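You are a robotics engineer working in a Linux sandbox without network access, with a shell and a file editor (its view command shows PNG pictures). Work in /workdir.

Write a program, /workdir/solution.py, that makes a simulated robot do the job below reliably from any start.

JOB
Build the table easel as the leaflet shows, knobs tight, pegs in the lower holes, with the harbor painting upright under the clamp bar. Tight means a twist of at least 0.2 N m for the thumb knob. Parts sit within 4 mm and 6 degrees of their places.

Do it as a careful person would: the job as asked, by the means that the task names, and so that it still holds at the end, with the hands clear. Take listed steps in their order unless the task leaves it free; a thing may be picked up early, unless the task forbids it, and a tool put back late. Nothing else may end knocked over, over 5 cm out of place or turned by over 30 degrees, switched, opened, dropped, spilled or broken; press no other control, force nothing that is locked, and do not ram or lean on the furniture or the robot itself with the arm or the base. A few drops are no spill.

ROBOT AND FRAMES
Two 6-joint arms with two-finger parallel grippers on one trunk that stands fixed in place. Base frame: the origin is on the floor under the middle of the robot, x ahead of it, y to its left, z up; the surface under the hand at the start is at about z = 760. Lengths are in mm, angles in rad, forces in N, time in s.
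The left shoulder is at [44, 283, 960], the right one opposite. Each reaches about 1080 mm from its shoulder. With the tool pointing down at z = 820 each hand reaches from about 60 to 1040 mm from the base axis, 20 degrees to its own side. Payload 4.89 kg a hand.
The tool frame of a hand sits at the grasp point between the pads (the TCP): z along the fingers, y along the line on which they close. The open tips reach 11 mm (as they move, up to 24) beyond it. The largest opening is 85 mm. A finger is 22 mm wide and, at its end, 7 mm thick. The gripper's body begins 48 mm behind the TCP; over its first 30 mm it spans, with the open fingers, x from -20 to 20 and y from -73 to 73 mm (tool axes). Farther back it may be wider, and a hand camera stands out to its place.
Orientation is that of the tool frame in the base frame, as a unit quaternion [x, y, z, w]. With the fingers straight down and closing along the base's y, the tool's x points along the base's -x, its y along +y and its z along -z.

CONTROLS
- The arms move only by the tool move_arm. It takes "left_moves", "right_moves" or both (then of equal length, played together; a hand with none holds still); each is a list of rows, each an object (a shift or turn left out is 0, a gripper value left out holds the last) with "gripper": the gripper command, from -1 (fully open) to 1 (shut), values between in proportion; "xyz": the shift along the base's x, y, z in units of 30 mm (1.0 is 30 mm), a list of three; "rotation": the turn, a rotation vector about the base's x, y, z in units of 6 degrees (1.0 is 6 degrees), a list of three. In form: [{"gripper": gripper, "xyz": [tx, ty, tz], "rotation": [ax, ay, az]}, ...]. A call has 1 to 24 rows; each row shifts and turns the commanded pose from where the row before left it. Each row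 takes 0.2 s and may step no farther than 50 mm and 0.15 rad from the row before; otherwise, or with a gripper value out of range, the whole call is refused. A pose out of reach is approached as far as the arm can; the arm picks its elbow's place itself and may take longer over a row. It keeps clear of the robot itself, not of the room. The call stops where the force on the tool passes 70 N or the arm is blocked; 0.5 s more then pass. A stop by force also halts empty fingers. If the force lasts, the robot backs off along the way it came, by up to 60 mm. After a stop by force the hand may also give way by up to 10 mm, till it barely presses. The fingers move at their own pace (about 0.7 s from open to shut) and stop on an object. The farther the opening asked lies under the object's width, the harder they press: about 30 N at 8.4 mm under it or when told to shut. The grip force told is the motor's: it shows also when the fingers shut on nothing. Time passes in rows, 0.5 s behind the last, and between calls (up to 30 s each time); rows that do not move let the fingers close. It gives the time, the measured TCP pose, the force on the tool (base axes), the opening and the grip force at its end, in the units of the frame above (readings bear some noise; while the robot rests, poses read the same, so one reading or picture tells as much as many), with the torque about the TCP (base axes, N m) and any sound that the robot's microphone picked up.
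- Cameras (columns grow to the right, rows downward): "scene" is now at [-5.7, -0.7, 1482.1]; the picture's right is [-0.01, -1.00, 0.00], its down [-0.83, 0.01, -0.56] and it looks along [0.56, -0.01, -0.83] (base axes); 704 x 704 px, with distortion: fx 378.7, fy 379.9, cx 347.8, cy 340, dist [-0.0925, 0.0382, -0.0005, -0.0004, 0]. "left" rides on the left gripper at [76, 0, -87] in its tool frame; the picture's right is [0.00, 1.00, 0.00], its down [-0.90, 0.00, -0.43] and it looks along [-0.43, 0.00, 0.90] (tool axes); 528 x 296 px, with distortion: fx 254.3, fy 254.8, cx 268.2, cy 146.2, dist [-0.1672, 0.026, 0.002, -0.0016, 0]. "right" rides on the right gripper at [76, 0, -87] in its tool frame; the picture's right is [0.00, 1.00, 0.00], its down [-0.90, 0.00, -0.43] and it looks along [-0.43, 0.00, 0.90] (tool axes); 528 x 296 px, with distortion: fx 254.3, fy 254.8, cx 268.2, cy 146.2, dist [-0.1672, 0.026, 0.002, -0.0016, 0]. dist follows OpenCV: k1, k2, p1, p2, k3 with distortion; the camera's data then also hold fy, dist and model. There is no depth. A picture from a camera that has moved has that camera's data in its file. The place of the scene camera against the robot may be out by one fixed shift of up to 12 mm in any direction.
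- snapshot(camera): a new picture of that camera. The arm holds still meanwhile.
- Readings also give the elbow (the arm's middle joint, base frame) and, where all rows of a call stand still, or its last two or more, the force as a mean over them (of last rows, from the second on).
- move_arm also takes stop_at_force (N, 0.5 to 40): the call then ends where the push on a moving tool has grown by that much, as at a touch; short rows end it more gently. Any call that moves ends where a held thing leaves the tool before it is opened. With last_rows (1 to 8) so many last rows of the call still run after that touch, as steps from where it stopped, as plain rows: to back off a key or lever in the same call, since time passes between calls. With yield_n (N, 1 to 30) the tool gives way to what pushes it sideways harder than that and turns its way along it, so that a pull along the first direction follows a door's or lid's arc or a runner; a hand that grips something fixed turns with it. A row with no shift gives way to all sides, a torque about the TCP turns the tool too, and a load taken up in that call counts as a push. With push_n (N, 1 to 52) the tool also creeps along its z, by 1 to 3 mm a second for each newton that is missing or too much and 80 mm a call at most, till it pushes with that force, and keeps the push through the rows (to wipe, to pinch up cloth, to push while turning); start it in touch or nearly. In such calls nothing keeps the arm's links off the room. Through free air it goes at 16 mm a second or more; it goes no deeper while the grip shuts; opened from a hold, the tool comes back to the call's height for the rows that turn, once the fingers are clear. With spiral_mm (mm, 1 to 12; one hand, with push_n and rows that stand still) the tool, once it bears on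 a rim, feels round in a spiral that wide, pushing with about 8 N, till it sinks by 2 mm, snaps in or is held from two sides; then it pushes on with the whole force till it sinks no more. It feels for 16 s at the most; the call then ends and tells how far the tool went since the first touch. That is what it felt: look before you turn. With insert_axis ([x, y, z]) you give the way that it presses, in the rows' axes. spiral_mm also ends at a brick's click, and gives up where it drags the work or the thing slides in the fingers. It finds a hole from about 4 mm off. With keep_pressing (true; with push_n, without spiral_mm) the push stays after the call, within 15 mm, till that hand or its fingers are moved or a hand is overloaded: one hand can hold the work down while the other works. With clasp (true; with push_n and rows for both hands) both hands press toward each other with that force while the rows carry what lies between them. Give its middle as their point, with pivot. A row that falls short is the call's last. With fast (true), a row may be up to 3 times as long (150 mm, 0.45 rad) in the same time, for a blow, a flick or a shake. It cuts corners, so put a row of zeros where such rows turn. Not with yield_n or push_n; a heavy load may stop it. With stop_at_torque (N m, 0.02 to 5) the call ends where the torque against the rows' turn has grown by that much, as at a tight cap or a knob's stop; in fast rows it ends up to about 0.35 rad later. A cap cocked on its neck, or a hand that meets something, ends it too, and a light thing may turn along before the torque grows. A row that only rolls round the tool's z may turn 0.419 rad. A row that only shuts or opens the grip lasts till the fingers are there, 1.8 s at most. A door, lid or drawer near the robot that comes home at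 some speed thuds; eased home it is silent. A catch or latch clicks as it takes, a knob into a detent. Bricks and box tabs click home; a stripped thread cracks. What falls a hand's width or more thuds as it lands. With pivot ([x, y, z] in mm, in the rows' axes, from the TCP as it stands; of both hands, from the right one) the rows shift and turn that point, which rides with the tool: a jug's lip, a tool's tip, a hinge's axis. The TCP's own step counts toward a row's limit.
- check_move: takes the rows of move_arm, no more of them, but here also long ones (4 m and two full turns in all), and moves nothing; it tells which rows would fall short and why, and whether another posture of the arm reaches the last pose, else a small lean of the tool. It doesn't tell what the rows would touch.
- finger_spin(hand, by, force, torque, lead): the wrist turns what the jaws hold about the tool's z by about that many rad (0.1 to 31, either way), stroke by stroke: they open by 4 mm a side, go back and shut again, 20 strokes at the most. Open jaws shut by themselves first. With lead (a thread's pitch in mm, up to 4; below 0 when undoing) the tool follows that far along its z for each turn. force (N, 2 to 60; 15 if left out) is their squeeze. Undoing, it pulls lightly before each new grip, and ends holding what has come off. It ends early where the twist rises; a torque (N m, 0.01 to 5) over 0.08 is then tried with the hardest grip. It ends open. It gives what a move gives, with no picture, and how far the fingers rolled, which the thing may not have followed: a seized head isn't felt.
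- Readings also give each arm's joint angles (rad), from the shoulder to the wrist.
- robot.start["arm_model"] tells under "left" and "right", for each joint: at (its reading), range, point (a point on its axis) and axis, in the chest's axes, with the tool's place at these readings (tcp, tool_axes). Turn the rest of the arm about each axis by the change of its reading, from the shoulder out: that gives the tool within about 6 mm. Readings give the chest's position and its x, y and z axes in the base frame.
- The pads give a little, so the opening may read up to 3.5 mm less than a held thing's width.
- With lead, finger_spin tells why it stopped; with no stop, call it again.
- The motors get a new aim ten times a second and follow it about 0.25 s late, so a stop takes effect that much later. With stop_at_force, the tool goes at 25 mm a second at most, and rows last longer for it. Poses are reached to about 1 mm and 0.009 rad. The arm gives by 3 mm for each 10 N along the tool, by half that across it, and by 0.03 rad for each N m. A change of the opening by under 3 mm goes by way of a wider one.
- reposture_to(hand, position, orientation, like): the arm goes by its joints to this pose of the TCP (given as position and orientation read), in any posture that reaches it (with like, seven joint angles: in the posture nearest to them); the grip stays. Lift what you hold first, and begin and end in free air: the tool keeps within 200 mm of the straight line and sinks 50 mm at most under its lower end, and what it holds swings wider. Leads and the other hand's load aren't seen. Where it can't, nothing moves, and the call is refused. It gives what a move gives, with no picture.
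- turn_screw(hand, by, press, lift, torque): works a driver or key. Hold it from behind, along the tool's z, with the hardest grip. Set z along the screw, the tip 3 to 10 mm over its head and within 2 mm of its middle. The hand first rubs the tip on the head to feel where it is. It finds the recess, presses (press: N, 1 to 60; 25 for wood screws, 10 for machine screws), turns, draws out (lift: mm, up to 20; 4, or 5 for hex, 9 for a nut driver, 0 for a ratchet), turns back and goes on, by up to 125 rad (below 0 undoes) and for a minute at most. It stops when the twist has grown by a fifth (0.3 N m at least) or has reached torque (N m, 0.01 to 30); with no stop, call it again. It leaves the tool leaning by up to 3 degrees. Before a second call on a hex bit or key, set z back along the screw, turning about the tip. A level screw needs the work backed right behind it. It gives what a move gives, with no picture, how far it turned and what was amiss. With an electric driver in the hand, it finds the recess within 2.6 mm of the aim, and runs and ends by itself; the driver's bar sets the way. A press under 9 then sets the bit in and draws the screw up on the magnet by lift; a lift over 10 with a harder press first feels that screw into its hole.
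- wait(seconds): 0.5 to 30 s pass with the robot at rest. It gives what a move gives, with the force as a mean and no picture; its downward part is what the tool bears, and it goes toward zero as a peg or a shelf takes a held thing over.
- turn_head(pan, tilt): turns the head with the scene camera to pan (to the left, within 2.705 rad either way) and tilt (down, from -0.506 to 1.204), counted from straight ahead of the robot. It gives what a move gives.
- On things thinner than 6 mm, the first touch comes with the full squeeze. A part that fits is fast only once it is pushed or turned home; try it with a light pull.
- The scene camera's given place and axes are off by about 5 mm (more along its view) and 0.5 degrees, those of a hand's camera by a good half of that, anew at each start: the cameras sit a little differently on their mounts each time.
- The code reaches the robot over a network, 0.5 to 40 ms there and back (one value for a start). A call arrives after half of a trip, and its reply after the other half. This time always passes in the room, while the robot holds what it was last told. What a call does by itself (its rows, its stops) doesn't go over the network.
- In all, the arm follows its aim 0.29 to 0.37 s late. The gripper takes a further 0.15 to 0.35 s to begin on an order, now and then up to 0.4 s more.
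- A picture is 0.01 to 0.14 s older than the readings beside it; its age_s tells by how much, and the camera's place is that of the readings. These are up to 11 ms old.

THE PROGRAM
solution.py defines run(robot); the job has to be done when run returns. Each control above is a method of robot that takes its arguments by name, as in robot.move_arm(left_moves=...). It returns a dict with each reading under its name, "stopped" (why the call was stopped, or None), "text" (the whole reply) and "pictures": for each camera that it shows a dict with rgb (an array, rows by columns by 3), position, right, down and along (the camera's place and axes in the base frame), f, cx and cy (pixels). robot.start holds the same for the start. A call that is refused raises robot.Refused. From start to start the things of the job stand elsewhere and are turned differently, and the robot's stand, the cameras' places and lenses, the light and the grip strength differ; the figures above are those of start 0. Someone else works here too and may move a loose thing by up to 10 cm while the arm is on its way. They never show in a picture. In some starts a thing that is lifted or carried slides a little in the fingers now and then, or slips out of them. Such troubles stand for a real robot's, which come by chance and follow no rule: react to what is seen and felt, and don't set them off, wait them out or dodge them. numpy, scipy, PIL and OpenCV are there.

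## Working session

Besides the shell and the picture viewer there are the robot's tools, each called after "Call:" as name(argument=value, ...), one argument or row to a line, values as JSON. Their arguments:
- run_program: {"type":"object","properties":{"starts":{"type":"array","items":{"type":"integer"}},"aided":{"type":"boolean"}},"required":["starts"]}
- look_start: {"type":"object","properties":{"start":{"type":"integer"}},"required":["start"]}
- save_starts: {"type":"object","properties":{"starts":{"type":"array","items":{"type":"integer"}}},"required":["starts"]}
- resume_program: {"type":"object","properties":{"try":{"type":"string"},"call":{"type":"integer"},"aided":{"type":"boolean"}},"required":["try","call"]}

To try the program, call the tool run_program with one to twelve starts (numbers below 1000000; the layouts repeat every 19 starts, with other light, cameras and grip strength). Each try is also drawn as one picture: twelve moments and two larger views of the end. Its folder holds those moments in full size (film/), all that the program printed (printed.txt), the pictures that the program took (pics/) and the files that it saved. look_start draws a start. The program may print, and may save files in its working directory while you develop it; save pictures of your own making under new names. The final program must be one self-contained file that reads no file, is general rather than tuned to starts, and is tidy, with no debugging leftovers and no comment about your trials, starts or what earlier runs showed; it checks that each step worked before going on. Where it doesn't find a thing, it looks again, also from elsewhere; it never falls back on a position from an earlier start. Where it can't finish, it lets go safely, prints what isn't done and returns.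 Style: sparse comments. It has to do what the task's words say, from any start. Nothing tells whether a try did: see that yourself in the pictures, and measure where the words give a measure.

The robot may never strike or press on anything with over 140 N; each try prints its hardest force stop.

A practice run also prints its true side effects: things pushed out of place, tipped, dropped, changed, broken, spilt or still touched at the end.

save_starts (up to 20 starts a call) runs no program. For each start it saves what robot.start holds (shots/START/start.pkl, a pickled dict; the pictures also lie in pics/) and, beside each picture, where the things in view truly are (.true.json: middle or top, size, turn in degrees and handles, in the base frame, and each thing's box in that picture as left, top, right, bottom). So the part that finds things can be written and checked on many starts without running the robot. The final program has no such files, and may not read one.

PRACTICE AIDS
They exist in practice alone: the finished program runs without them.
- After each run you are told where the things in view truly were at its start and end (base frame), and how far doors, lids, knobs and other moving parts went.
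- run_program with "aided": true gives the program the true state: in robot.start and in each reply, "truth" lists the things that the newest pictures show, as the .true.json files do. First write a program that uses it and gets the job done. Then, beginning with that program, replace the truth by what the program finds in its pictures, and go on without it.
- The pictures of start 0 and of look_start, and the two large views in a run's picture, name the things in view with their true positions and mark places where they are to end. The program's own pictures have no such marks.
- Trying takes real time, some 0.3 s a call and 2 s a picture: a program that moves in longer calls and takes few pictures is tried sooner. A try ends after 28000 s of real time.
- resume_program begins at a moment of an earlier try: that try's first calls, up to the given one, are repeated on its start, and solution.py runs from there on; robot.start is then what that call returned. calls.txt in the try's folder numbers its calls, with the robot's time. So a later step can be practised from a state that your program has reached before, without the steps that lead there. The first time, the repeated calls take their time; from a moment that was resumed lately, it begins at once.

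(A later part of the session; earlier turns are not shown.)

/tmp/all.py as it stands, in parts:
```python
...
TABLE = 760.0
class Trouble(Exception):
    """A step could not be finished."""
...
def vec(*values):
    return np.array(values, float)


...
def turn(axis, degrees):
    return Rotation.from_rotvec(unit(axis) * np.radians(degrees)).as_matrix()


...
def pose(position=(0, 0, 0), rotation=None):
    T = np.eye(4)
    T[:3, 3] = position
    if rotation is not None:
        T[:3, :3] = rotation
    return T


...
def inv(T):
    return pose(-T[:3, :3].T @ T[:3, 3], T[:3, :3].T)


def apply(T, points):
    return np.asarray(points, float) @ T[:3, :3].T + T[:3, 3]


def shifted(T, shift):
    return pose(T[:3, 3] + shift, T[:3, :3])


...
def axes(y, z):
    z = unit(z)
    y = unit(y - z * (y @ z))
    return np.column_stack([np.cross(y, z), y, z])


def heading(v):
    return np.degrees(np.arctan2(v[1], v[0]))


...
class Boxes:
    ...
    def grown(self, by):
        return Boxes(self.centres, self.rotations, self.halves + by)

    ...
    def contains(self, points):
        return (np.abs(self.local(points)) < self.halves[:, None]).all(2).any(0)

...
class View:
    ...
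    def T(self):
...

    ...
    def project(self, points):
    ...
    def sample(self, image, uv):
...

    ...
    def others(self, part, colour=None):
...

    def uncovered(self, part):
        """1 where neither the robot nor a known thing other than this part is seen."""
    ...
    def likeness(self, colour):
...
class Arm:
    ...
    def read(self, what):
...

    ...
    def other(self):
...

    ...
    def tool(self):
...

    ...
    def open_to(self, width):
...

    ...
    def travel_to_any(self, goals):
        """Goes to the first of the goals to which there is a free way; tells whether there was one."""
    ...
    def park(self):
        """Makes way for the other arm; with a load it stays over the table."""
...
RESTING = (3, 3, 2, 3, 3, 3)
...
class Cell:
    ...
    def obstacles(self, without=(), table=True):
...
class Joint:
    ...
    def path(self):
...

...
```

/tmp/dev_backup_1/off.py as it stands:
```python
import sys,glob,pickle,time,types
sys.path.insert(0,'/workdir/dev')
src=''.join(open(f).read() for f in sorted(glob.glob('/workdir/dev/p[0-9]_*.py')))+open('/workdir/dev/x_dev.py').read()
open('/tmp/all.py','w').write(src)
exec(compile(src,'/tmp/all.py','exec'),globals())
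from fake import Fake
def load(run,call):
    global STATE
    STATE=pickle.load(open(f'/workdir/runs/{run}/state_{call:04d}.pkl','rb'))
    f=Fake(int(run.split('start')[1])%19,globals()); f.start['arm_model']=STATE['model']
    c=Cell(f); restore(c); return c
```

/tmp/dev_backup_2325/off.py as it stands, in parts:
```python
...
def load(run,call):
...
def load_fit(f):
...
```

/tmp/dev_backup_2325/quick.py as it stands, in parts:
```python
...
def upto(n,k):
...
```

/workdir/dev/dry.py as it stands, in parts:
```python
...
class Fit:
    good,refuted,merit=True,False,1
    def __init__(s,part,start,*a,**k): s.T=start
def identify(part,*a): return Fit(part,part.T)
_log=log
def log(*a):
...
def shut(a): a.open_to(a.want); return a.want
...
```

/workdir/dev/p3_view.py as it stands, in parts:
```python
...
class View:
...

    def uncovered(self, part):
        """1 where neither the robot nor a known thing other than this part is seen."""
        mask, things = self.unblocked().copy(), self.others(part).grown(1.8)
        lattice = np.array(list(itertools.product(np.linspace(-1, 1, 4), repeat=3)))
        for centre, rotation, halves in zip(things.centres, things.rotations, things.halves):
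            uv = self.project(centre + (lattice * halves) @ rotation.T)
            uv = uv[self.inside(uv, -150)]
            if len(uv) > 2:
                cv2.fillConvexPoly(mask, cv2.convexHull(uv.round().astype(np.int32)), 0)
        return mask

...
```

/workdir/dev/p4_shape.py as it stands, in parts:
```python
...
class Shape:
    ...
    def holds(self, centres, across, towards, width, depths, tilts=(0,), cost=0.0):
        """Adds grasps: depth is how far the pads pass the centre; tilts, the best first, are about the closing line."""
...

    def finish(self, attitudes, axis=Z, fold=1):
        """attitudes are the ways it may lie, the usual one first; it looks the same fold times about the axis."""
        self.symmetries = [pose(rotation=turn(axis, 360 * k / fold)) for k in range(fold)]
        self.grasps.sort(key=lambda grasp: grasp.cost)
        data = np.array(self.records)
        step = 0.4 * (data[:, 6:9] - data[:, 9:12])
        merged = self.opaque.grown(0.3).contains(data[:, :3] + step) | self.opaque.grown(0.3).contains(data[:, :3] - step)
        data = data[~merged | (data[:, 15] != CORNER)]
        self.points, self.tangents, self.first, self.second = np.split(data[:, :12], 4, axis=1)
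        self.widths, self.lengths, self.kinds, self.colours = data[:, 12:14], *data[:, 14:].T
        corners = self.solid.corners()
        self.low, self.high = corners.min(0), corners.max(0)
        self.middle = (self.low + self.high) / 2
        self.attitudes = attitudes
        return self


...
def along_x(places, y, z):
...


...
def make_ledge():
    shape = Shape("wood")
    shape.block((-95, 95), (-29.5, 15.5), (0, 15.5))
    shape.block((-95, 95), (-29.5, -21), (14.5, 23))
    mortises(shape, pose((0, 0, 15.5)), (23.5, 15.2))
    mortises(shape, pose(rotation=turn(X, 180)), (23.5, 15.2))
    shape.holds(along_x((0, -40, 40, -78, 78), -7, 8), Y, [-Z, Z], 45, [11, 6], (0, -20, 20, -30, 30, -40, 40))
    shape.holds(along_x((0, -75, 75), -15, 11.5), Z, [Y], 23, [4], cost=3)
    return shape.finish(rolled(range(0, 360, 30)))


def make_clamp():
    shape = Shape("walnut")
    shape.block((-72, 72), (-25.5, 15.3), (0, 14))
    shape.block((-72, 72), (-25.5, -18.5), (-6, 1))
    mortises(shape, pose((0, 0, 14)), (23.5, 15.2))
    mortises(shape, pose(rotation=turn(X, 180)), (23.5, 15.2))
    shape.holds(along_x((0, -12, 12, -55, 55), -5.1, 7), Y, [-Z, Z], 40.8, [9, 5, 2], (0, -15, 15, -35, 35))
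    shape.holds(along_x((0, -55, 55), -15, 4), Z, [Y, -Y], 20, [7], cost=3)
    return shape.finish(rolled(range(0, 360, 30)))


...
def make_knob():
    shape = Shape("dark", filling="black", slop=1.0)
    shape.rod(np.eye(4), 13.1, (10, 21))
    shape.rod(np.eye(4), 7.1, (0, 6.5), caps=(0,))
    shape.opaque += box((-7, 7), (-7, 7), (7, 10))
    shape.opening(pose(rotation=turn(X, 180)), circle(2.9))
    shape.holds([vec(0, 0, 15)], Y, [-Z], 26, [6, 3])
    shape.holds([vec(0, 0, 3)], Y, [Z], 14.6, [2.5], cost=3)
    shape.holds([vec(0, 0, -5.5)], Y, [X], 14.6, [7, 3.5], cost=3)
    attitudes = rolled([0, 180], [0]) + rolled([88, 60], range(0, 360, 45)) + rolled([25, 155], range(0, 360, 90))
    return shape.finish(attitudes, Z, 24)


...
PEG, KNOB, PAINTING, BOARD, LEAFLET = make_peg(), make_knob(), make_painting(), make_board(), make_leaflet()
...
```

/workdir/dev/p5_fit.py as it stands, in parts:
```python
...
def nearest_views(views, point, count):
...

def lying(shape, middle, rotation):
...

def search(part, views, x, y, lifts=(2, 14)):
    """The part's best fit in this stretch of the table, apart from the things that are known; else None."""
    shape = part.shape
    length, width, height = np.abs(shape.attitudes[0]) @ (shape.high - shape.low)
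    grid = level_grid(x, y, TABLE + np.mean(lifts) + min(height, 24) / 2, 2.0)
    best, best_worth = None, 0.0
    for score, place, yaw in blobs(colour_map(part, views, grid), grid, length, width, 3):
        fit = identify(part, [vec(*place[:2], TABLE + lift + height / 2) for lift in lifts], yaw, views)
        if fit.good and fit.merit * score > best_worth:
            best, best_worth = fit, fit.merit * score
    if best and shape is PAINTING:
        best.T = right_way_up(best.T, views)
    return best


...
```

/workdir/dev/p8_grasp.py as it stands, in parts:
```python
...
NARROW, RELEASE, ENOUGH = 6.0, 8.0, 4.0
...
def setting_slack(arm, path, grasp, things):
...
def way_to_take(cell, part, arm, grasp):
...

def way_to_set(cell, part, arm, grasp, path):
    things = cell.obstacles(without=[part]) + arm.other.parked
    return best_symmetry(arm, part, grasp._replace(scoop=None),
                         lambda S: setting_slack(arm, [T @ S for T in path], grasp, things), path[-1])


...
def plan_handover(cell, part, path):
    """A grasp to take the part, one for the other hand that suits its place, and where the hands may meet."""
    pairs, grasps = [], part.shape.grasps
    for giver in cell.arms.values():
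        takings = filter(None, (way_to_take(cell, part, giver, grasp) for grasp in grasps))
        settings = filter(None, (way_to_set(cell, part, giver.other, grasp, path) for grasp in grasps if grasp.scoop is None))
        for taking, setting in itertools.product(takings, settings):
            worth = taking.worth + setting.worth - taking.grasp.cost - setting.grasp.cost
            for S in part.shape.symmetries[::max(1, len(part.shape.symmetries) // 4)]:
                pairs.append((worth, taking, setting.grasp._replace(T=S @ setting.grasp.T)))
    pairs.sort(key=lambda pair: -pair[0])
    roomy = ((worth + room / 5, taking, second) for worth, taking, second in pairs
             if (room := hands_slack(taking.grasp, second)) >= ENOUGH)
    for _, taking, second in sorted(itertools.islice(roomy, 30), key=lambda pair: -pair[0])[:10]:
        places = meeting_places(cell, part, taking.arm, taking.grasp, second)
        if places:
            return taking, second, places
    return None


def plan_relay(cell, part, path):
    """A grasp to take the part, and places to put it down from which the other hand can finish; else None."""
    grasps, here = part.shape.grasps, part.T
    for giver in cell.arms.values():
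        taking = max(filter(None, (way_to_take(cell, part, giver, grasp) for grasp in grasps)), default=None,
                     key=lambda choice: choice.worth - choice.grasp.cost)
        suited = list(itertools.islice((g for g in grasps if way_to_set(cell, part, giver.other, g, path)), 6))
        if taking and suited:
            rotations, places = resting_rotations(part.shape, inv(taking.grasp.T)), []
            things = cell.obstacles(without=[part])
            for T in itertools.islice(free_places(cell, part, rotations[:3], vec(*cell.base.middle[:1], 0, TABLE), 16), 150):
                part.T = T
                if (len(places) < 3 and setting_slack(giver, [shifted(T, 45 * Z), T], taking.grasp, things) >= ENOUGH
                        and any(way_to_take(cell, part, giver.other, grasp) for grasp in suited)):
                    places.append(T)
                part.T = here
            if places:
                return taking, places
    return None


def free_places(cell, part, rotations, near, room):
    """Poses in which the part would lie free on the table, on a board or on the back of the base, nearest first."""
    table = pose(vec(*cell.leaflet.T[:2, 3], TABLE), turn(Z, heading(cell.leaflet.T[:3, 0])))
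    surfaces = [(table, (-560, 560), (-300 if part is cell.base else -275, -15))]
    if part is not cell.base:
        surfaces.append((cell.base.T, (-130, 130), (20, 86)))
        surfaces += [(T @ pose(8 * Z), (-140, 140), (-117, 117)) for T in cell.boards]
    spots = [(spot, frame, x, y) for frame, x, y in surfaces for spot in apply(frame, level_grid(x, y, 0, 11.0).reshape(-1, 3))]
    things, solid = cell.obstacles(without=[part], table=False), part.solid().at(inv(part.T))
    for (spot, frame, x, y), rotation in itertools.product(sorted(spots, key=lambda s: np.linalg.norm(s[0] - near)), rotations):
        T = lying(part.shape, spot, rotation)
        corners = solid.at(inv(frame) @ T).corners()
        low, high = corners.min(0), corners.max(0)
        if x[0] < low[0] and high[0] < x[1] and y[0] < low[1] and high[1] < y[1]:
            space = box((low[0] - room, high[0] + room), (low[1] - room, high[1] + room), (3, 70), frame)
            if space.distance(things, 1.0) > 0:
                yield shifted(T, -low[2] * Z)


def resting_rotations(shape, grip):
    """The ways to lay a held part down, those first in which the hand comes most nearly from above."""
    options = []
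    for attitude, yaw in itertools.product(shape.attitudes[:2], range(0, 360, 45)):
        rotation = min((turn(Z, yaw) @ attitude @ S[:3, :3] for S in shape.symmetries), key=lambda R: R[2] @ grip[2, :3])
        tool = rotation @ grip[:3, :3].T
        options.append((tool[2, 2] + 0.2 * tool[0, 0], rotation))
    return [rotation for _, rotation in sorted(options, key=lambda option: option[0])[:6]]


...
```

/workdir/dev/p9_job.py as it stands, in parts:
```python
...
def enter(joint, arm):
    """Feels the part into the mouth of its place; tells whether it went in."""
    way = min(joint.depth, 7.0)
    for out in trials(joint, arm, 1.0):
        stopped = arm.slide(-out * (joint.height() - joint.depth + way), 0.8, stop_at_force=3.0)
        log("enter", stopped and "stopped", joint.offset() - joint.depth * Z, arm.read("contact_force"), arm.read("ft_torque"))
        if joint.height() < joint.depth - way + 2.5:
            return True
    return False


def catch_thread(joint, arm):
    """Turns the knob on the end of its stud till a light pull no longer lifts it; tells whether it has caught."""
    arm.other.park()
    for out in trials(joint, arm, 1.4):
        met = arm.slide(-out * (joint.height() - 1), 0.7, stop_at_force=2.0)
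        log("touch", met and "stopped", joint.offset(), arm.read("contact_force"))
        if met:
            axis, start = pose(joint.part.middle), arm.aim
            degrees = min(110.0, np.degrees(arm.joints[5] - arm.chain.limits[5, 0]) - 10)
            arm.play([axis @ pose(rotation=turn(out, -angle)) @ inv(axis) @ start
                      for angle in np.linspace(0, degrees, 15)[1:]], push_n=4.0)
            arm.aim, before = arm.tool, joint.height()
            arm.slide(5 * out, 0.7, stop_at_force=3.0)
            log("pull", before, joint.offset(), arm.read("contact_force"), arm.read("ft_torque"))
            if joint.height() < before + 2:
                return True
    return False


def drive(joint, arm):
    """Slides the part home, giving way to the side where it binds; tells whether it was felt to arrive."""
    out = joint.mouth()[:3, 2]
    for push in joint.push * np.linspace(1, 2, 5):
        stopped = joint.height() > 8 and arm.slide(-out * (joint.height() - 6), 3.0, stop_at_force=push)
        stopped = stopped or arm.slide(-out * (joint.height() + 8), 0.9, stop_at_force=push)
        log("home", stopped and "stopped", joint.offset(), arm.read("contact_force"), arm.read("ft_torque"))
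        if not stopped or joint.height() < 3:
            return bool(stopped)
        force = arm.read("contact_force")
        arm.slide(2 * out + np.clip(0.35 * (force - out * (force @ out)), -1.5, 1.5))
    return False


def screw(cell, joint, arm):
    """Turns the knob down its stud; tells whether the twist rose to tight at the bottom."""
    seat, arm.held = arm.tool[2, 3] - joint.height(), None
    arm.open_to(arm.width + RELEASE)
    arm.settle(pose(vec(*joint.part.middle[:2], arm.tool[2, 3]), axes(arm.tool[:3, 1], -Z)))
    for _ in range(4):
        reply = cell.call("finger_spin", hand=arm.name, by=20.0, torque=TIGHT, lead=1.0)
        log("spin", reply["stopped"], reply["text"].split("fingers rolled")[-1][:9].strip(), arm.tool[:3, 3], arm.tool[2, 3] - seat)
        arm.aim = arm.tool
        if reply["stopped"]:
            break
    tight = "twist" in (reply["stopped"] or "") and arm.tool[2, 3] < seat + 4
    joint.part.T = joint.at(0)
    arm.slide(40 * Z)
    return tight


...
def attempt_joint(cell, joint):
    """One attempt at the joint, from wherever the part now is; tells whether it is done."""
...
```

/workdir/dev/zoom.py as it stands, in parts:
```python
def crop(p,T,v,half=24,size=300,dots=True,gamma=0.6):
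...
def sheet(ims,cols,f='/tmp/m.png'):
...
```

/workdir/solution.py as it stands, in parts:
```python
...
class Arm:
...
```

```bash
cd /workdir; tail -12 /tmp/bash_jobs.1000/14a3fdf99967/stdout | cut -c1-260; sed -i 's/good,refuted,merit=True,False,1/good,refuted,merit,length=True,False,1,100/' dev/dry.py; cat > /tmp/k.py <<'EOF'
exec(open('/workdir/dev/off.py').read()); exec(open('/workdir/dev/zoom.py').read())
ims=[]
for f in ['013_start35/fit_0392_rival_10','013_start35/fit_0215_rival_11','013_start35/fit_0507_rival_10','013_start32/fit_0180_rival_*']:
    f=glob.glob('/workdir/runs/'+f+'.pkl')[0]
    p,vs,args=load_fit(f)
    t=time.time(); fit=identify(p,[p.middle],0,vs); print(f[-25:],len(vs),fit.support,fit.weakest,fit.merit,fit.T[:3,2],apply(fit.T,KNOB.middle),time.time()-t)
    ims+= [crop(p,fit.T,v,30,260,True) for v in (vs*3)[:3]]
sheet(ims,6)
EOF
(OMP_NUM_THREADS=1 timeout 500 python dev/dry.py 8 13 > /tmp/b.txt 2>&1 & OMP_NUM_THREADS=1 python /tmp/k.py; wait); cat /tmp/b.txt
```

```text
312:        return along_posts(cell, PAINTING_AT) @ pose((0, -8.5, 0), turn(X, 15)) @ pose(8 * Z)
1 base 1 0.65 0.64 | rail 1 0.75 0.70 | edge 0 0.79 0.66 | post 1 0.84 0.68 | post 1 0.80 0.78 | rail 1 0.85 0.77 |  bar 1 0.78 0.62 | ting 1 0.66 0.48 | peg 1 0.73 0.68 | peg 1 0.70 0.63 | knob 0 0.76 0.75 | knob 1 0.80 0.79 | oard 1 0.58 0.52 | oard 0 0.51 0
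4 base 1 0.61 0.53 | rail 1 0.72 0.69 | edge 1 0.77 0.63 | post 1 0.84 0.70 | post 1 0.70 0.67 | rail 1 0.87 0.82 |  bar 1 0.79 0.66 | ting 1 0.65 0.46 | peg 1 0.75 0.72 | peg 1 0.77 0.71 | knob 1 0.76 0.73 | knob 2 0.83 0.77 | oard 2 0.62 0.59 | oard 1 0.59 0
6 base 1 0.64 0.60 | rail 1 0.73 0.72 | edge 2 0.72 0.57 | post 1 0.87 0.75 | post 1 0.78 0.76 | rail 1 0.82 0.80 |  bar 2 0.83 0.75 | ting 1 0.66 0.42 | peg 1 0.82 0.77 | peg 1 0.79 0.75 | knob 0 0.69 0.64 | knob 2 0.78 0.73 | oard 3 0.63 0.62 | oard 3 0.48 0
7 base 1 0.66 0.63 | rail 1 0.75 0.70 | edge 1 0.77 0.62 | post 2 0.82 0.73 | post 1 0.81 0.80 | rail 1 0.89 0.81 |  bar 2 0.81 0.70 | ting 1 0.67 0.47 | peg 1 0.81 0.77 | peg 1 0.76 0.72 | knob 1 0.83 0.79 | knob 1 0.75 0.64 | oard 2 0.61 0.60 | oard 1 0.53 0
11 base 0 0.68 0.60 | rail 0 0.75 0.73 | edge 1 0.75 0.67 | post 1 0.88 0.74 | post 1 0.78 0.74 | rail 1 0.78 0.76 |  bar 1 0.80 0.77 | ting 0 0.65 0.50 | peg 1 0.81 0.79 | peg 1 0.84 0.79 | knob 1 0.75 0.70 | knob 1 0.76 0.72 | oard 1 0.56 0.55 | oard 2 0.56 
12 base 0 0.60 0.57 | rail 0 0.71 0.66 | edge 1 0.77 0.64 | post 1 0.86 0.73 | post 1 0.82 0.62 | rail 0 0.67 0.62 |  bar 1 0.81 0.70 | ting 1 0.66 0.49 | peg 1 0.78 0.76 | peg 1 0.78 0.75 | knob 1 0.76 0.71 | knob 0 0.76 0.73 | oard 0 0.65 0.57 | oard 1 0.52 
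13 base 0 0.61 0.59 | rail 1 0.73 0.65 | edge 1 0.77 0.64 | post 2 0.87 0.71 | post 1 0.79 0.79 | rail 1 0.84 0.76 |  bar 1 0.79 0.68 | ting 1 0.68 0.45 | peg 1 0.78 0.73 | peg 1 0.75 0.71 | knob 1 0.78 0.74 | knob 1 0.72 0.66 | oard 2 0.57 0.55 | oard 1 0.48 
14 base 1 0.64 0.59 | rail 2 0.81 0.74 | edge 1 0.77 0.67 | post 0 0.85 0.77 | post 1 0.85 0.63 | rail 1 0.82 0.72 |  bar 1 0.78 0.76 | ting 1 0.65 0.44 | peg 0 0.76 0.70 | peg 1 0.76 0.71 | knob 1 0.81 0.77 | knob 1 0.72 0.65 | oard 2 0.65 0.63 | oard 2 0.59 
16 base 0 0.60 0.57 | rail 1 0.70 0.65 | edge 1 0.75 0.67 | post 1 0.81 0.80 | post 1 0.84 0.72 | rail 1 0.78 0.65 |  bar 0 0.84 0.82 | ting 1 0.68 0.54 | peg 1 0.80 0.77 | peg 1 0.78 0.75 | knob 0 0.77 0.72 | knob 1 0.72 0.67 | oard 1 0.61 0.57 | oard 1 0.55 
17 base 1 0.58 0.53 | rail 0 0.73 0.67 | edge 1 0.76 0.62 | post 1 0.83 0.67 | post 1 0.77 0.75 | rail 1 0.69 0.67 |  bar 1 0.71 0.68 | ting 0 0.64 0.53 | peg 1 0.67 0.63 | peg 1 0.67 0.61 | knob 1 0.65 0.55 | knob 0 0.71 0.65 | oard 1 0.57 0.53 | oard 2 0.47 
18 base 1 0.66 0.62 | rail 0 0.66 0.63 | edge 1 0.66 0.60 | post 0 0.87 0.82 | post 1 0.75 0.75 | rail 1 0.78 0.71 |  bar 1 0.86 0.79 | ting 1 0.68 0.54 | peg 1 0.82 0.80 | peg 1 0.81 0.80 | knob 2 0.81 0.79 | knob 1 0.75 0.72 | oard 1 0.61 0.61 | oard 1 0.48 
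t35/fit_0392_rival_10.pkl 3 0.49004563545017116 0.4520151213789598 55.82505969080915 [-0.18 -0.74  0.65] [693.62 -49.84 777.84] 1.4919915199279785
t35/fit_0215_rival_11.pkl 3 0.7864664792893087 0.7902900937149179 231.7937089968186 [0.02 0.01 1.  ] [758.33 115.59 800.38] 1.4389164447784424
t35/fit_0507_rival_10.pkl 3 0.0 0.0 0.0 [0. 0. 1.] [702.85 -32.14 760.74] 0.30915069580078125
t32/fit_0180_rival_11.pkl 3 0.7377165901975253 0.6829310688606616 194.56195295231285 [-0.17 -0.11  0.98] [ 770.3  -376.18  762.3 ] 1.3524384498596191
   set down knob [797.   8. 835.]
   handover painting [704. -81. 918.]
8 FAILED at top rail Traceback (most recent call last):
  File "/workdir/dev/dry.py", line 57, in <module>
    review(c,joints(c))
    ~~~~~~^^^^^^^^^^^^^
  File "/tmp/all.py", line 2158, in review
    joint.part.placed = fit.length < 100 or fit.support > 0.6 * fit.proof
                                            ^^^^^^^^^^^
AttributeError: 'Fit' object has no attribute 'support'

   set down knob [789. -11. 835.]
   handover knob [ 661.  208. 1032.]
   handover painting [ 698. -195.  932.]
13 FAILED at top rail Traceback (most recent call last):
  File "/workdir/dev/dry.py", line 57, in <module>
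    review(c,joints(c))
    ~~~~~~^^^^^^^^^^^^^
  File "/tmp/all.py", line 2158, in review
    joint.part.placed = fit.length < 100 or fit.support > 0.6 * fit.proof
                                            ^^^^^^^^^^^
AttributeError: 'Fit' object has no attribute 'support'
```

View /tmp/m.png

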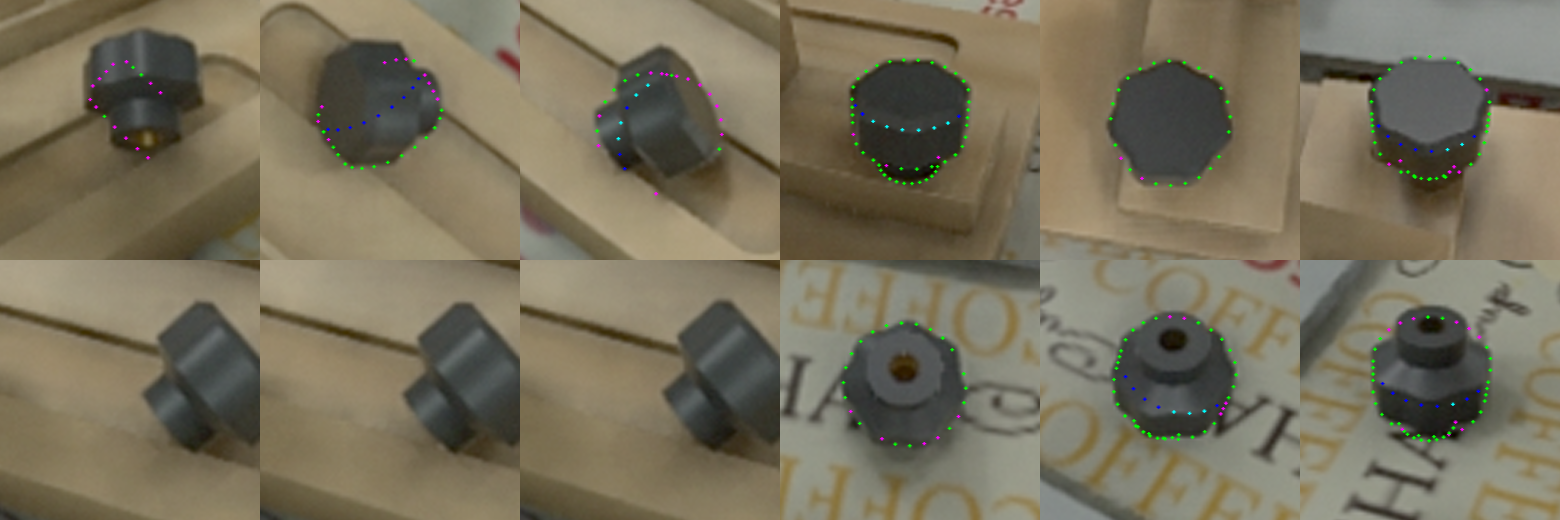

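```bash
cd /workdir; sed -i 's/good,refuted,merit,length=True,False,1,100/good,refuted,merit,length,support,proof=True,False,1,100,1,.4/' dev/dry.py; python - <<'EOF'
s=open('/workdir/dev/p5_fit.py').read()
a=s.index('def identify('); b=s.index('def search(')
s=s[:a]+'''def densest(part, near, views):
    """The point near here on which the views agree as the heart of a small thing of the part's colour."""
    cloud, score = near + np.array(list(itertools.product(np.arange(-27, 28, 2.0), repeat=3))), 0.0
    for view in views:
        blurred = cv2.GaussianBlur(view.likeness(part.shape.colour) * view.uncovered(part), (0, 0),
                                   7 * view.K[0, 0] / np.linalg.norm(view.eye - near))
        score = score + view.sample(blurred, view.project(cloud).reshape(28, -1, 2)).ravel()
    return cloud[score.argmax()]


def identify(part, middles, yaw, views):
    """The best fit among all the ways in which the part may lie at about this place."""
    shape, views = part.shape, nearest_views(views, middles[0], 6)

    def attempt(T, reaches):
        fit = Fit(part, T, views, (10, 10, 10, 12, 12, 12), reaches)
        points = apply(fit.T, shape.points)
        if views and np.mean((points[:, 2] < TABLE - 4) | views[0].others(part).grown(-3).contains(points)) > 0.04:
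            fit.support, fit.merit = 0.0, fit.merit - 0.3 * fit.length
        return fit

    rough = max((attempt(lying(shape, middle, turn(Z, yaw) @ shape.attitudes[0]), (10, 5, 3)) for middle in middles),
                key=lambda fit: fit.merit)
    middles, yaw = [apply(rough.T, shape.middle)], heading(rough.T[:3, :3] @ shape.attitudes[0].T @ X)
    if shape is KNOB and views:
        middles.append(densest(part, middles[0], views))
    fits = sorted((attempt(lying(shape, middle, turn(Z, yaw) @ attitude), (6, 3))
                   for middle in middles for attitude in shape.attitudes), key=lambda fit: -fit.merit)
    return max((attempt(fit.T, (4, 2.5)) for fit in fits[:4]), key=lambda fit: fit.merit)


'''+s[b:]
open('/workdir/dev/p5_fit.py','w').write(s)
EOF
OMP_NUM_THREADS=1 python /tmp/k.py
```

```text
t35/fit_0392_rival_10.pkl 3 0.0 0.4520151213789598 -32.298605278249504 [-0.18 -0.74  0.65] [693.62 -49.84 777.84] 2.935065507888794
t35/fit_0215_rival_11.pkl 3 0.7864664792893087 0.7902900937149179 231.7937089968186 [0.02 0.01 1.  ] [758.33 115.59 800.38] 2.8433947563171387
t35/fit_0507_rival_10.pkl 3 0.0 0.0 0.0 [0. 0. 1.] [702.85 -32.14 760.74] 2.46905255317688
t32/fit_0180_rival_11.pkl 3 0.7440970135411888 0.6990282647962919 308.04682411059855 [ 0.04 -0.01 -1.  ] [ 769.33 -376.87  771.33] 3.4668092727661133
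```

View /tmp/m.png

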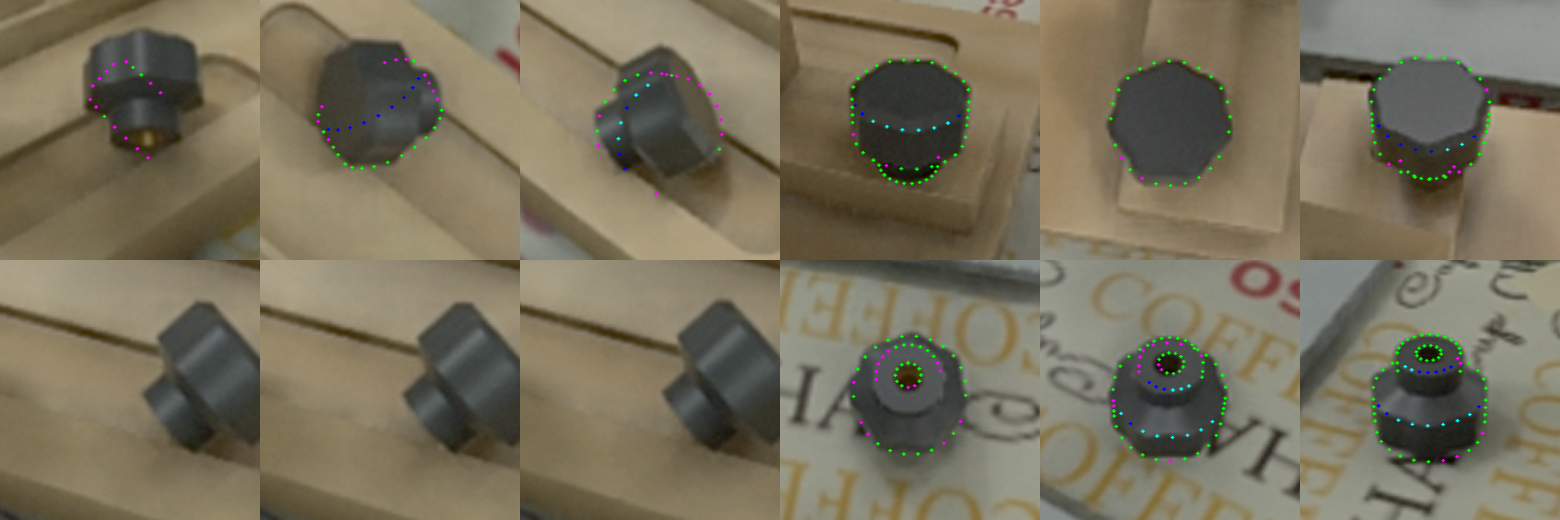

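```bash
cd /workdir; python - <<'EOF'
def sub(p,*pairs):
    s=open(p).read()
    for a,b in pairs:
        assert s.count(a)==1,(p,a,s.count(a))
        s=s.replace(a,b)
    open(p,'w').write(s)
sub('dev/p3_view.py',('''    def uncovered(self, part):''','''    def uncovered(self, part, colour=None):'''),('self.others(part).grown(1.8)','self.others(part, colour).grown(1.8)'))
sub('dev/p5_fit.py',('''view.likeness(part.shape.colour) * view.uncovered(part), (0, 0),''','''view.likeness(colour) * view.uncovered(part, colour), (0, 0),'''),
('''    cloud, score = near + np.array(list(itertools.product(np.arange(-27, 28, 2.0), repeat=3))), 0.0
''','''    cloud = near + np.array(list(itertools.product(np.arange(-27, 28, 2.0), repeat=3)))
    colour, score = part.shape.colour, 0.0
'''),('.grown(-3).contains','.grown(-4).contains'))
EOF
cat > /tmp/sub.py <<'EOF'
def sub(p,*pairs):
    s=open(p).read()
    for a,b in pairs:
        assert s.count(a)==1,(p,a,s.count(a))
        s=s.replace(a,b)
    open(p,'w').write(s)
EOF
cp /tmp/sub.py dev/sub.py
OMP_NUM_THREADS=1 python /tmp/k.py
```

```text
t35/fit_0392_rival_10.pkl 3 0.7136025700221552 0.6359801828025198 222.7736642688105 [ 0.68 -0.51  0.53] [691.41 -52.44 786.44] 2.753204345703125
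t35/fit_0215_rival_11.pkl 3 0.8021451188191583 0.7913606777916744 238.00815255168234 [ 0.03 -0.    1.  ] [758.26 115.64 800.32] 2.733792543411255
t35/fit_0507_rival_10.pkl 3 0.0 0.0 0.0 [0. 0. 1.] [702.85 -32.14 760.74] 1.1447222232818604
t32/fit_0180_rival_11.pkl 3 0.7440970135411888 0.6990282647962919 308.04682411059855 [ 0.04 -0.01 -1.  ] [ 769.33 -376.87  771.33] 2.68582820892334
```

View /tmp/m.png

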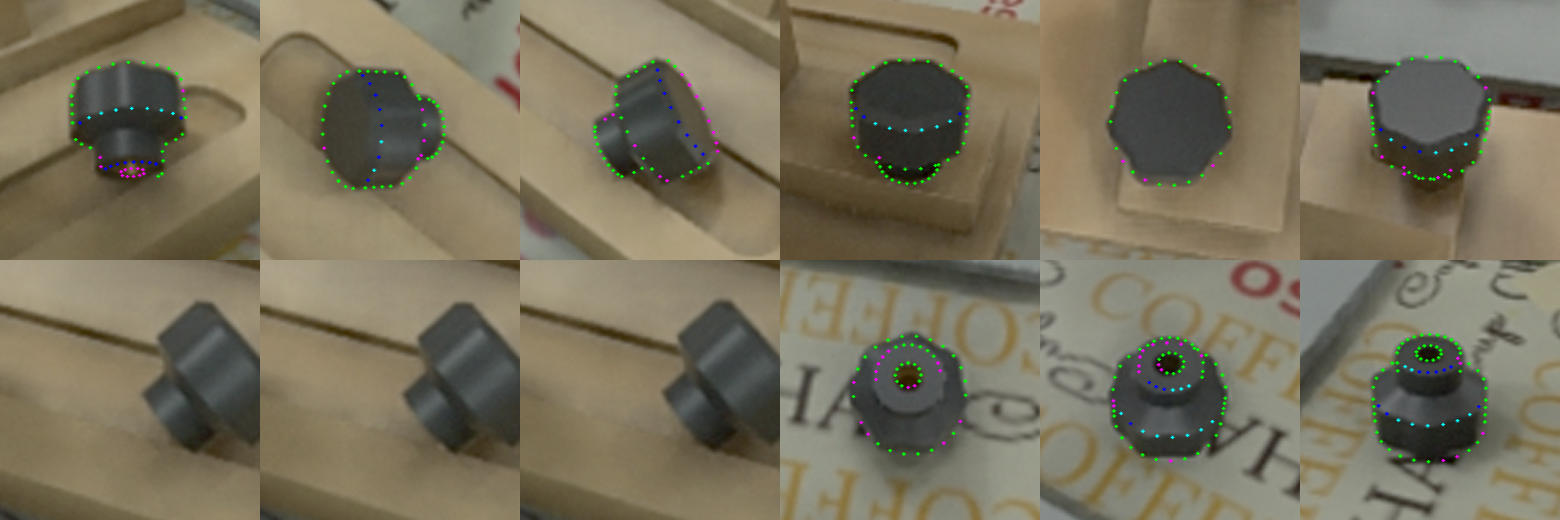

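```bash
cd /workdir; python - <<'EOF'
import pickle,numpy as np
W=pickle.load(open('dev/worlds.pkl','rb'))
keys={n:np.r_[W[n][0][:2,3],W[n][5][:2,3],W[n][10][:2,3]+W[n][11][:2,3]].round().tolist() for n in (8,14,18,12)}
print(keys)
open('dev/e_drop.py','w').write('''
KEYS = %r
DROPS = {8: {"top rail": (0, -62, 80)}, 14: {"top rail": (40, 95, 110), "peg": None}, 18: {"top rail": None}, 12: {"top rail": (-120, -65, 70), "clamp bar": (150, -30, 150)}}
LAYOUT = []
_joints = joints
def joints(cell):
    key = np.r_[cell.base.T[:2, 3], cell.top.T[:2, 3], cell.knobs[0].T[:2, 3] + cell.knobs[1].T[:2, 3]]
    LAYOUT.append(min(KEYS, key=lambda n: np.linalg.norm(key - KEYS[n])))
    log("layout", LAYOUT)
    return _joints(cell)
_bring = bring
def bring(cell, joint, arm):
    drops = DROPS[LAYOUT[0]]
    if joint.part.name not in drops or joint.part is cell.pegs[0]:
        return _bring(cell, joint, arm)
    spot = drops.pop(joint.part.name)
    arm.other.park()
    if spot is None or not arm.travel_to_any([pose(apply(cell.base.T, vec(*spot) + up * Z) + turn(Z, yaw) @ (arm.tool[:3, 3] - joint.part.middle), turn(Z, yaw) @ arm.tool[:3, :3]) for up in (0, 60, 150, 230) for yaw in (0, 25)]):
        _bring(cell, joint, arm)
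    log("INJECTED DROP", joint.part.name, joint.part.T)
    part, arm.held = arm.held, None
    arm.open_to(arm.width + 8)
    arm.shut()
    part.lost = True
    raise Trouble("injected")
_candidates = Cell.candidates
def candidates(self, part, views, x, y):
    log("views", part.name, Fit(part, part.T, views, RESTING, (3,)), part.T)
    return _candidates(self, part, views, x, y)
Cell.candidates = candidates
''' % keys)
EOF
(OMP_NUM_THREADS=1 timeout 570 python dev/dry.py 14 18 > /tmp/b.txt 2>&1 & OMP_NUM_THREADS=1 timeout 570 python dev/dry.py 12 > /tmp/a.txt 2>&1; cat > /tmp/r.py <<'EOF'
exec(open('/workdir/dev/off.py').read())
import glob
c=load('013_start35',int(sorted(glob.glob('/workdir/runs/013_start35/state_03*'))[-1][-8:-4]))
for a in c.arms.values(): a.held=None; a.park()
J=joints(c); j=[j for j in J if j.part is c.parts[10]][0]; part=j.part
part.T=lying(KNOB,vec(691.4,-52.4,786.4),axes(Y,vec(.68,-.51,.53)))
for f in (plan_direct,plan_handover,plan_relay):
    t=time.time(); r=f(c,part,j.path()); print(f.__name__,bool(r),time.time()-t)
EOF
OMP_NUM_THREADS=1 python /tmp/r.py; wait); cat /tmp/a.txt /tmp/b.txt
```

```text
{8: [739.0, 106.0, 608.0, 1.0, 1285.0, -808.0], 14: [722.0, 107.0, 596.0, -207.0, 1477.0, -399.0], 18: [660.0, -58.0, 569.0, -343.0, 1257.0, -990.0], 12: [745.0, -3.0, 597.0, -351.0, 1359.0, -488.0]}
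plan_direct False 1.5383985042572021
plan_handover False 4.3732311725616455
plan_relay False 4.885861158370972
   handover painting [714. 188. 974.]
   handover top rail [ 685. -257.  937.]
12 ok rows 4341 calls 361 cpu 152
   handover painting [ 664. -147. 1018.]
   handover clamp bar [ 761. -248.  905.]
14 ok rows 4444 calls 370 cpu 166
   set down base [657. -52. 827.]
   handover painting [ 693. -238. 1013.]
18 ok rows 4205 calls 361 cpu 110
```

```bash
cd /workdir; python - <<'EOF'
exec(open('dev/sub.py').read())
s=open('dev/p8_grasp.py').read()
a=s.index('def plan_relay('); b=s.index('def free_places(')
s=s[:a]+'''def plan_relay(cell, part, path):
    """A grasp to take the part, and places to put it down from which a hand can finish; else None."""
    grasps, arms, here, things = part.shape.grasps, cell.arms.values(), part.T, cell.obstacles(without=[part])
    takings = filter(None, (way_to_take(cell, part, arm, grasp) for grasp in grasps for arm in arms))
    suited = [(arm, grasp) for arm in arms
              for grasp in itertools.islice((g for g in grasps if way_to_set(cell, part, arm, g, path)), 4)]
    for taking in sorted(takings, key=lambda choice: choice.grasp.cost - choice.worth)[:4]:
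        rotations, places = resting_rotations(part.shape, inv(taking.grasp.T), 1), []
        for T in itertools.islice(free_places(cell, part, rotations[:3], vec(cell.base.middle[0], 0, TABLE), 16), 200):
            part.T = T
            if (len(places) < 3 and setting_slack(taking.arm, [shifted(T, 45 * Z), T], taking.grasp, things) >= ENOUGH
                    and any(way_to_take(cell, part, arm, grasp) for arm, grasp in suited)):
                places.append(T)
            part.T = here
        if places:
            return taking, places
    return None


'''+s[b:]
open('dev/p8_grasp.py','w').write(s)
sub('dev/p8_grasp.py',('def resting_rotations(shape, grip):','def resting_rotations(shape, grip, attitudes=2):'),('shape.attitudes[:2], range(0, 360, 45)','shape.attitudes[:attitudes], range(0, 360, 45)'),
('''def way_to_set(cell, part, arm, grasp, path):
''','''def way_to_set(cell, part, arm, grasp, path):
    if part.shape is KNOB and grasp.T[2, 2] > -0.95:
        return None
'''),
(''' for grasp in grasps if grasp.scoop is None))''',''' for grasp in grasps if grasp.scoop is None))'''))
sub('dev/p4_shape.py',('''    shape.holds([vec(0, 0, 3)], Y, [Z]''','''    shape.holds([vec(0, 0, 15)], Y, [turn(Y, tilt) @ -Z for tilt in (30, 60, 90, 120)], 26, [5, 2], cost=4)
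    shape.holds([vec(0, 0, 3)], Y, [Z]'''),
('''    shape.holds(along_x((0, -75, 75), -15, 11.5), Z, [Y], 23, [4], cost=3)
''','''    shape.holds(along_x((0, -75, 75), -15, 11.5), Z, [Y], 23, [4], (0, -25, 25), cost=3)
    shape.holds(along_x((0, -75, 75), 3, 7.75), Z, [-Y], 15.5, [3], (0, -25, 25), cost=3)
'''),
('''Z, [Y, -Y], 20, [7], cost=3)''','''Z, [Y], 20, [7], (0, -25, 25), cost=3)
    shape.holds(along_x((0, -62, 62), 3, 7), Z, [-Y], 14, [3], (0, -25, 25), cost=3)'''))
EOF
cat >> /tmp/r.py <<'EOF'
for up in ((0,1,0),(1,0,0),(0,-1,0.3),(-1,0,.5)):
  for pos in ((691.4,-52.4,790),(640,-110,773),(800,10,793)):
    part.T=lying(KNOB,vec(*pos),axes(Z,vec(*up))); t=time.time(); out=[]
    for f in (plan_direct,plan_handover,plan_relay):
        r=f(c,part,j.path())
        if r: out.append(f.__name__); break
    print(up,pos,out,round(time.time()-t))
EOF
OMP_NUM_THREADS=1 timeout 500 python /tmp/r.py
```

```text
plan_direct False 3.9044737815856934
plan_handover False 7.127795934677124
plan_relay True 17.461994171142578
(0, 1, 0) (691.4, -52.4, 790) ['plan_handover'] 11
(0, 1, 0) (640, -110, 773) ['plan_handover'] 12
(0, 1, 0) (800, 10, 793) [] 15
(1, 0, 0) (691.4, -52.4, 790) ['plan_handover'] 10
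(1, 0, 0) (640, -110, 773) ['plan_handover'] 12
(1, 0, 0) (800, 10, 793) ['plan_handover'] 11
(0, -1, 0.3) (691.4, -52.4, 790) ['plan_handover'] 13
(0, -1, 0.3) (640, -110, 773) ['plan_handover'] 15
(0, -1, 0.3) (800, 10, 793) ['plan_handover'] 13
(-1, 0, 0.5) (691.4, -52.4, 790) ['plan_handover'] 14
(-1, 0, 0.5) (640, -110, 773) ['plan_handover'] 15
(-1, 0, 0.5) (800, 10, 793) [] 20
```

```bash
cd /workdir; sed -i 's/Z, \[Y\], 20, \[7\], (0, -25, 25), cost=3)/Z, [Y, -Y], 20, [7], (0, -25, 25), cost=3)/' dev/p4_shape.py
cat > dev/build.py <<'EOF'
import sys,glob,base64
src=''.join(open(f).read() for f in sorted(glob.glob('/workdir/dev/p[0-9]_*.py')))
state='None'
args=[a for a in sys.argv[1:] if not a.endswith('.py')]
if args:
    state='pickle.loads(base64.b64decode(%r))'%base64.b64encode(open('/workdir/runs/%s/state_%04d.pkl'%(args[0],int(args[1])),'rb').read())
extra=''.join(open(a).read() for a in sys.argv[1:] if a.endswith('.py'))
open('/workdir/solution.py','w').write(src+extra+open('/workdir/dev/x_dev.py').read()+'\nTAIL = 0\nSTATE = '+state+'\n')
EOF
cat > /tmp/r.py <<'EOF'
exec(open('/workdir/dev/quick.py').read())
exec(open('/workdir/dev/e_drop.py').read().split('_candidates')[0])
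c,j=upto(12,10)
try: attempt_joint(c,j)
except Trouble as e: print(e)
# the real catch_thread on the fake robot
src=open('/workdir/dev/p9_job.py').read(); exec(src[src.index('def catch_thread'):src.index('def drive')]); exec(src[src.index('def screw'):src.index('def finish')])
DROPS[12]={}
c,j=upto(12,1)
_s=Arm.slide
Arm.slide=lambda a,s,*x,**k: 'stop' if k.get('stop_at_force') in (2.0,3.0) and a.held else _s(a,s,*x,**k)
VERBOSE=('touch','pull','spin')
print(attempt_joint(c,j))
EOF
OMP_NUM_THREADS=1 timeout 500 python /tmp/r.py 2>&1 | tail -20; python dev/build.py dev/e_drop.py; (OMP_NUM_THREADS=1 nohup python dev/dry.py 11 16 17 6 > /tmp/dry1.txt 2>&1 &)
```

```text
   handover top rail [ 685. -257.  937.]
injected
[63 0s] touch stopped [0.  0.  9.5] [-0.2  0.3 -0.2]
[64 0s] pull 9.50 [-0.  -0.   9.5] [-0.2  0.3 -0.2] [-0.01 -0.01  0.  ]
[67 0s] spin None time: 0.0 [ 745.7  -108.24  834.77] 9.50
[68 0s] spin None time: 0.0 [ 745.7  -108.24  834.77] 9.50
[69 0s] spin None time: 0.0 [ 745.7  -108.24  834.77] 9.50
[70 0s] spin None time: 0.0 [ 745.7  -108.24  834.77] 9.50
False
```

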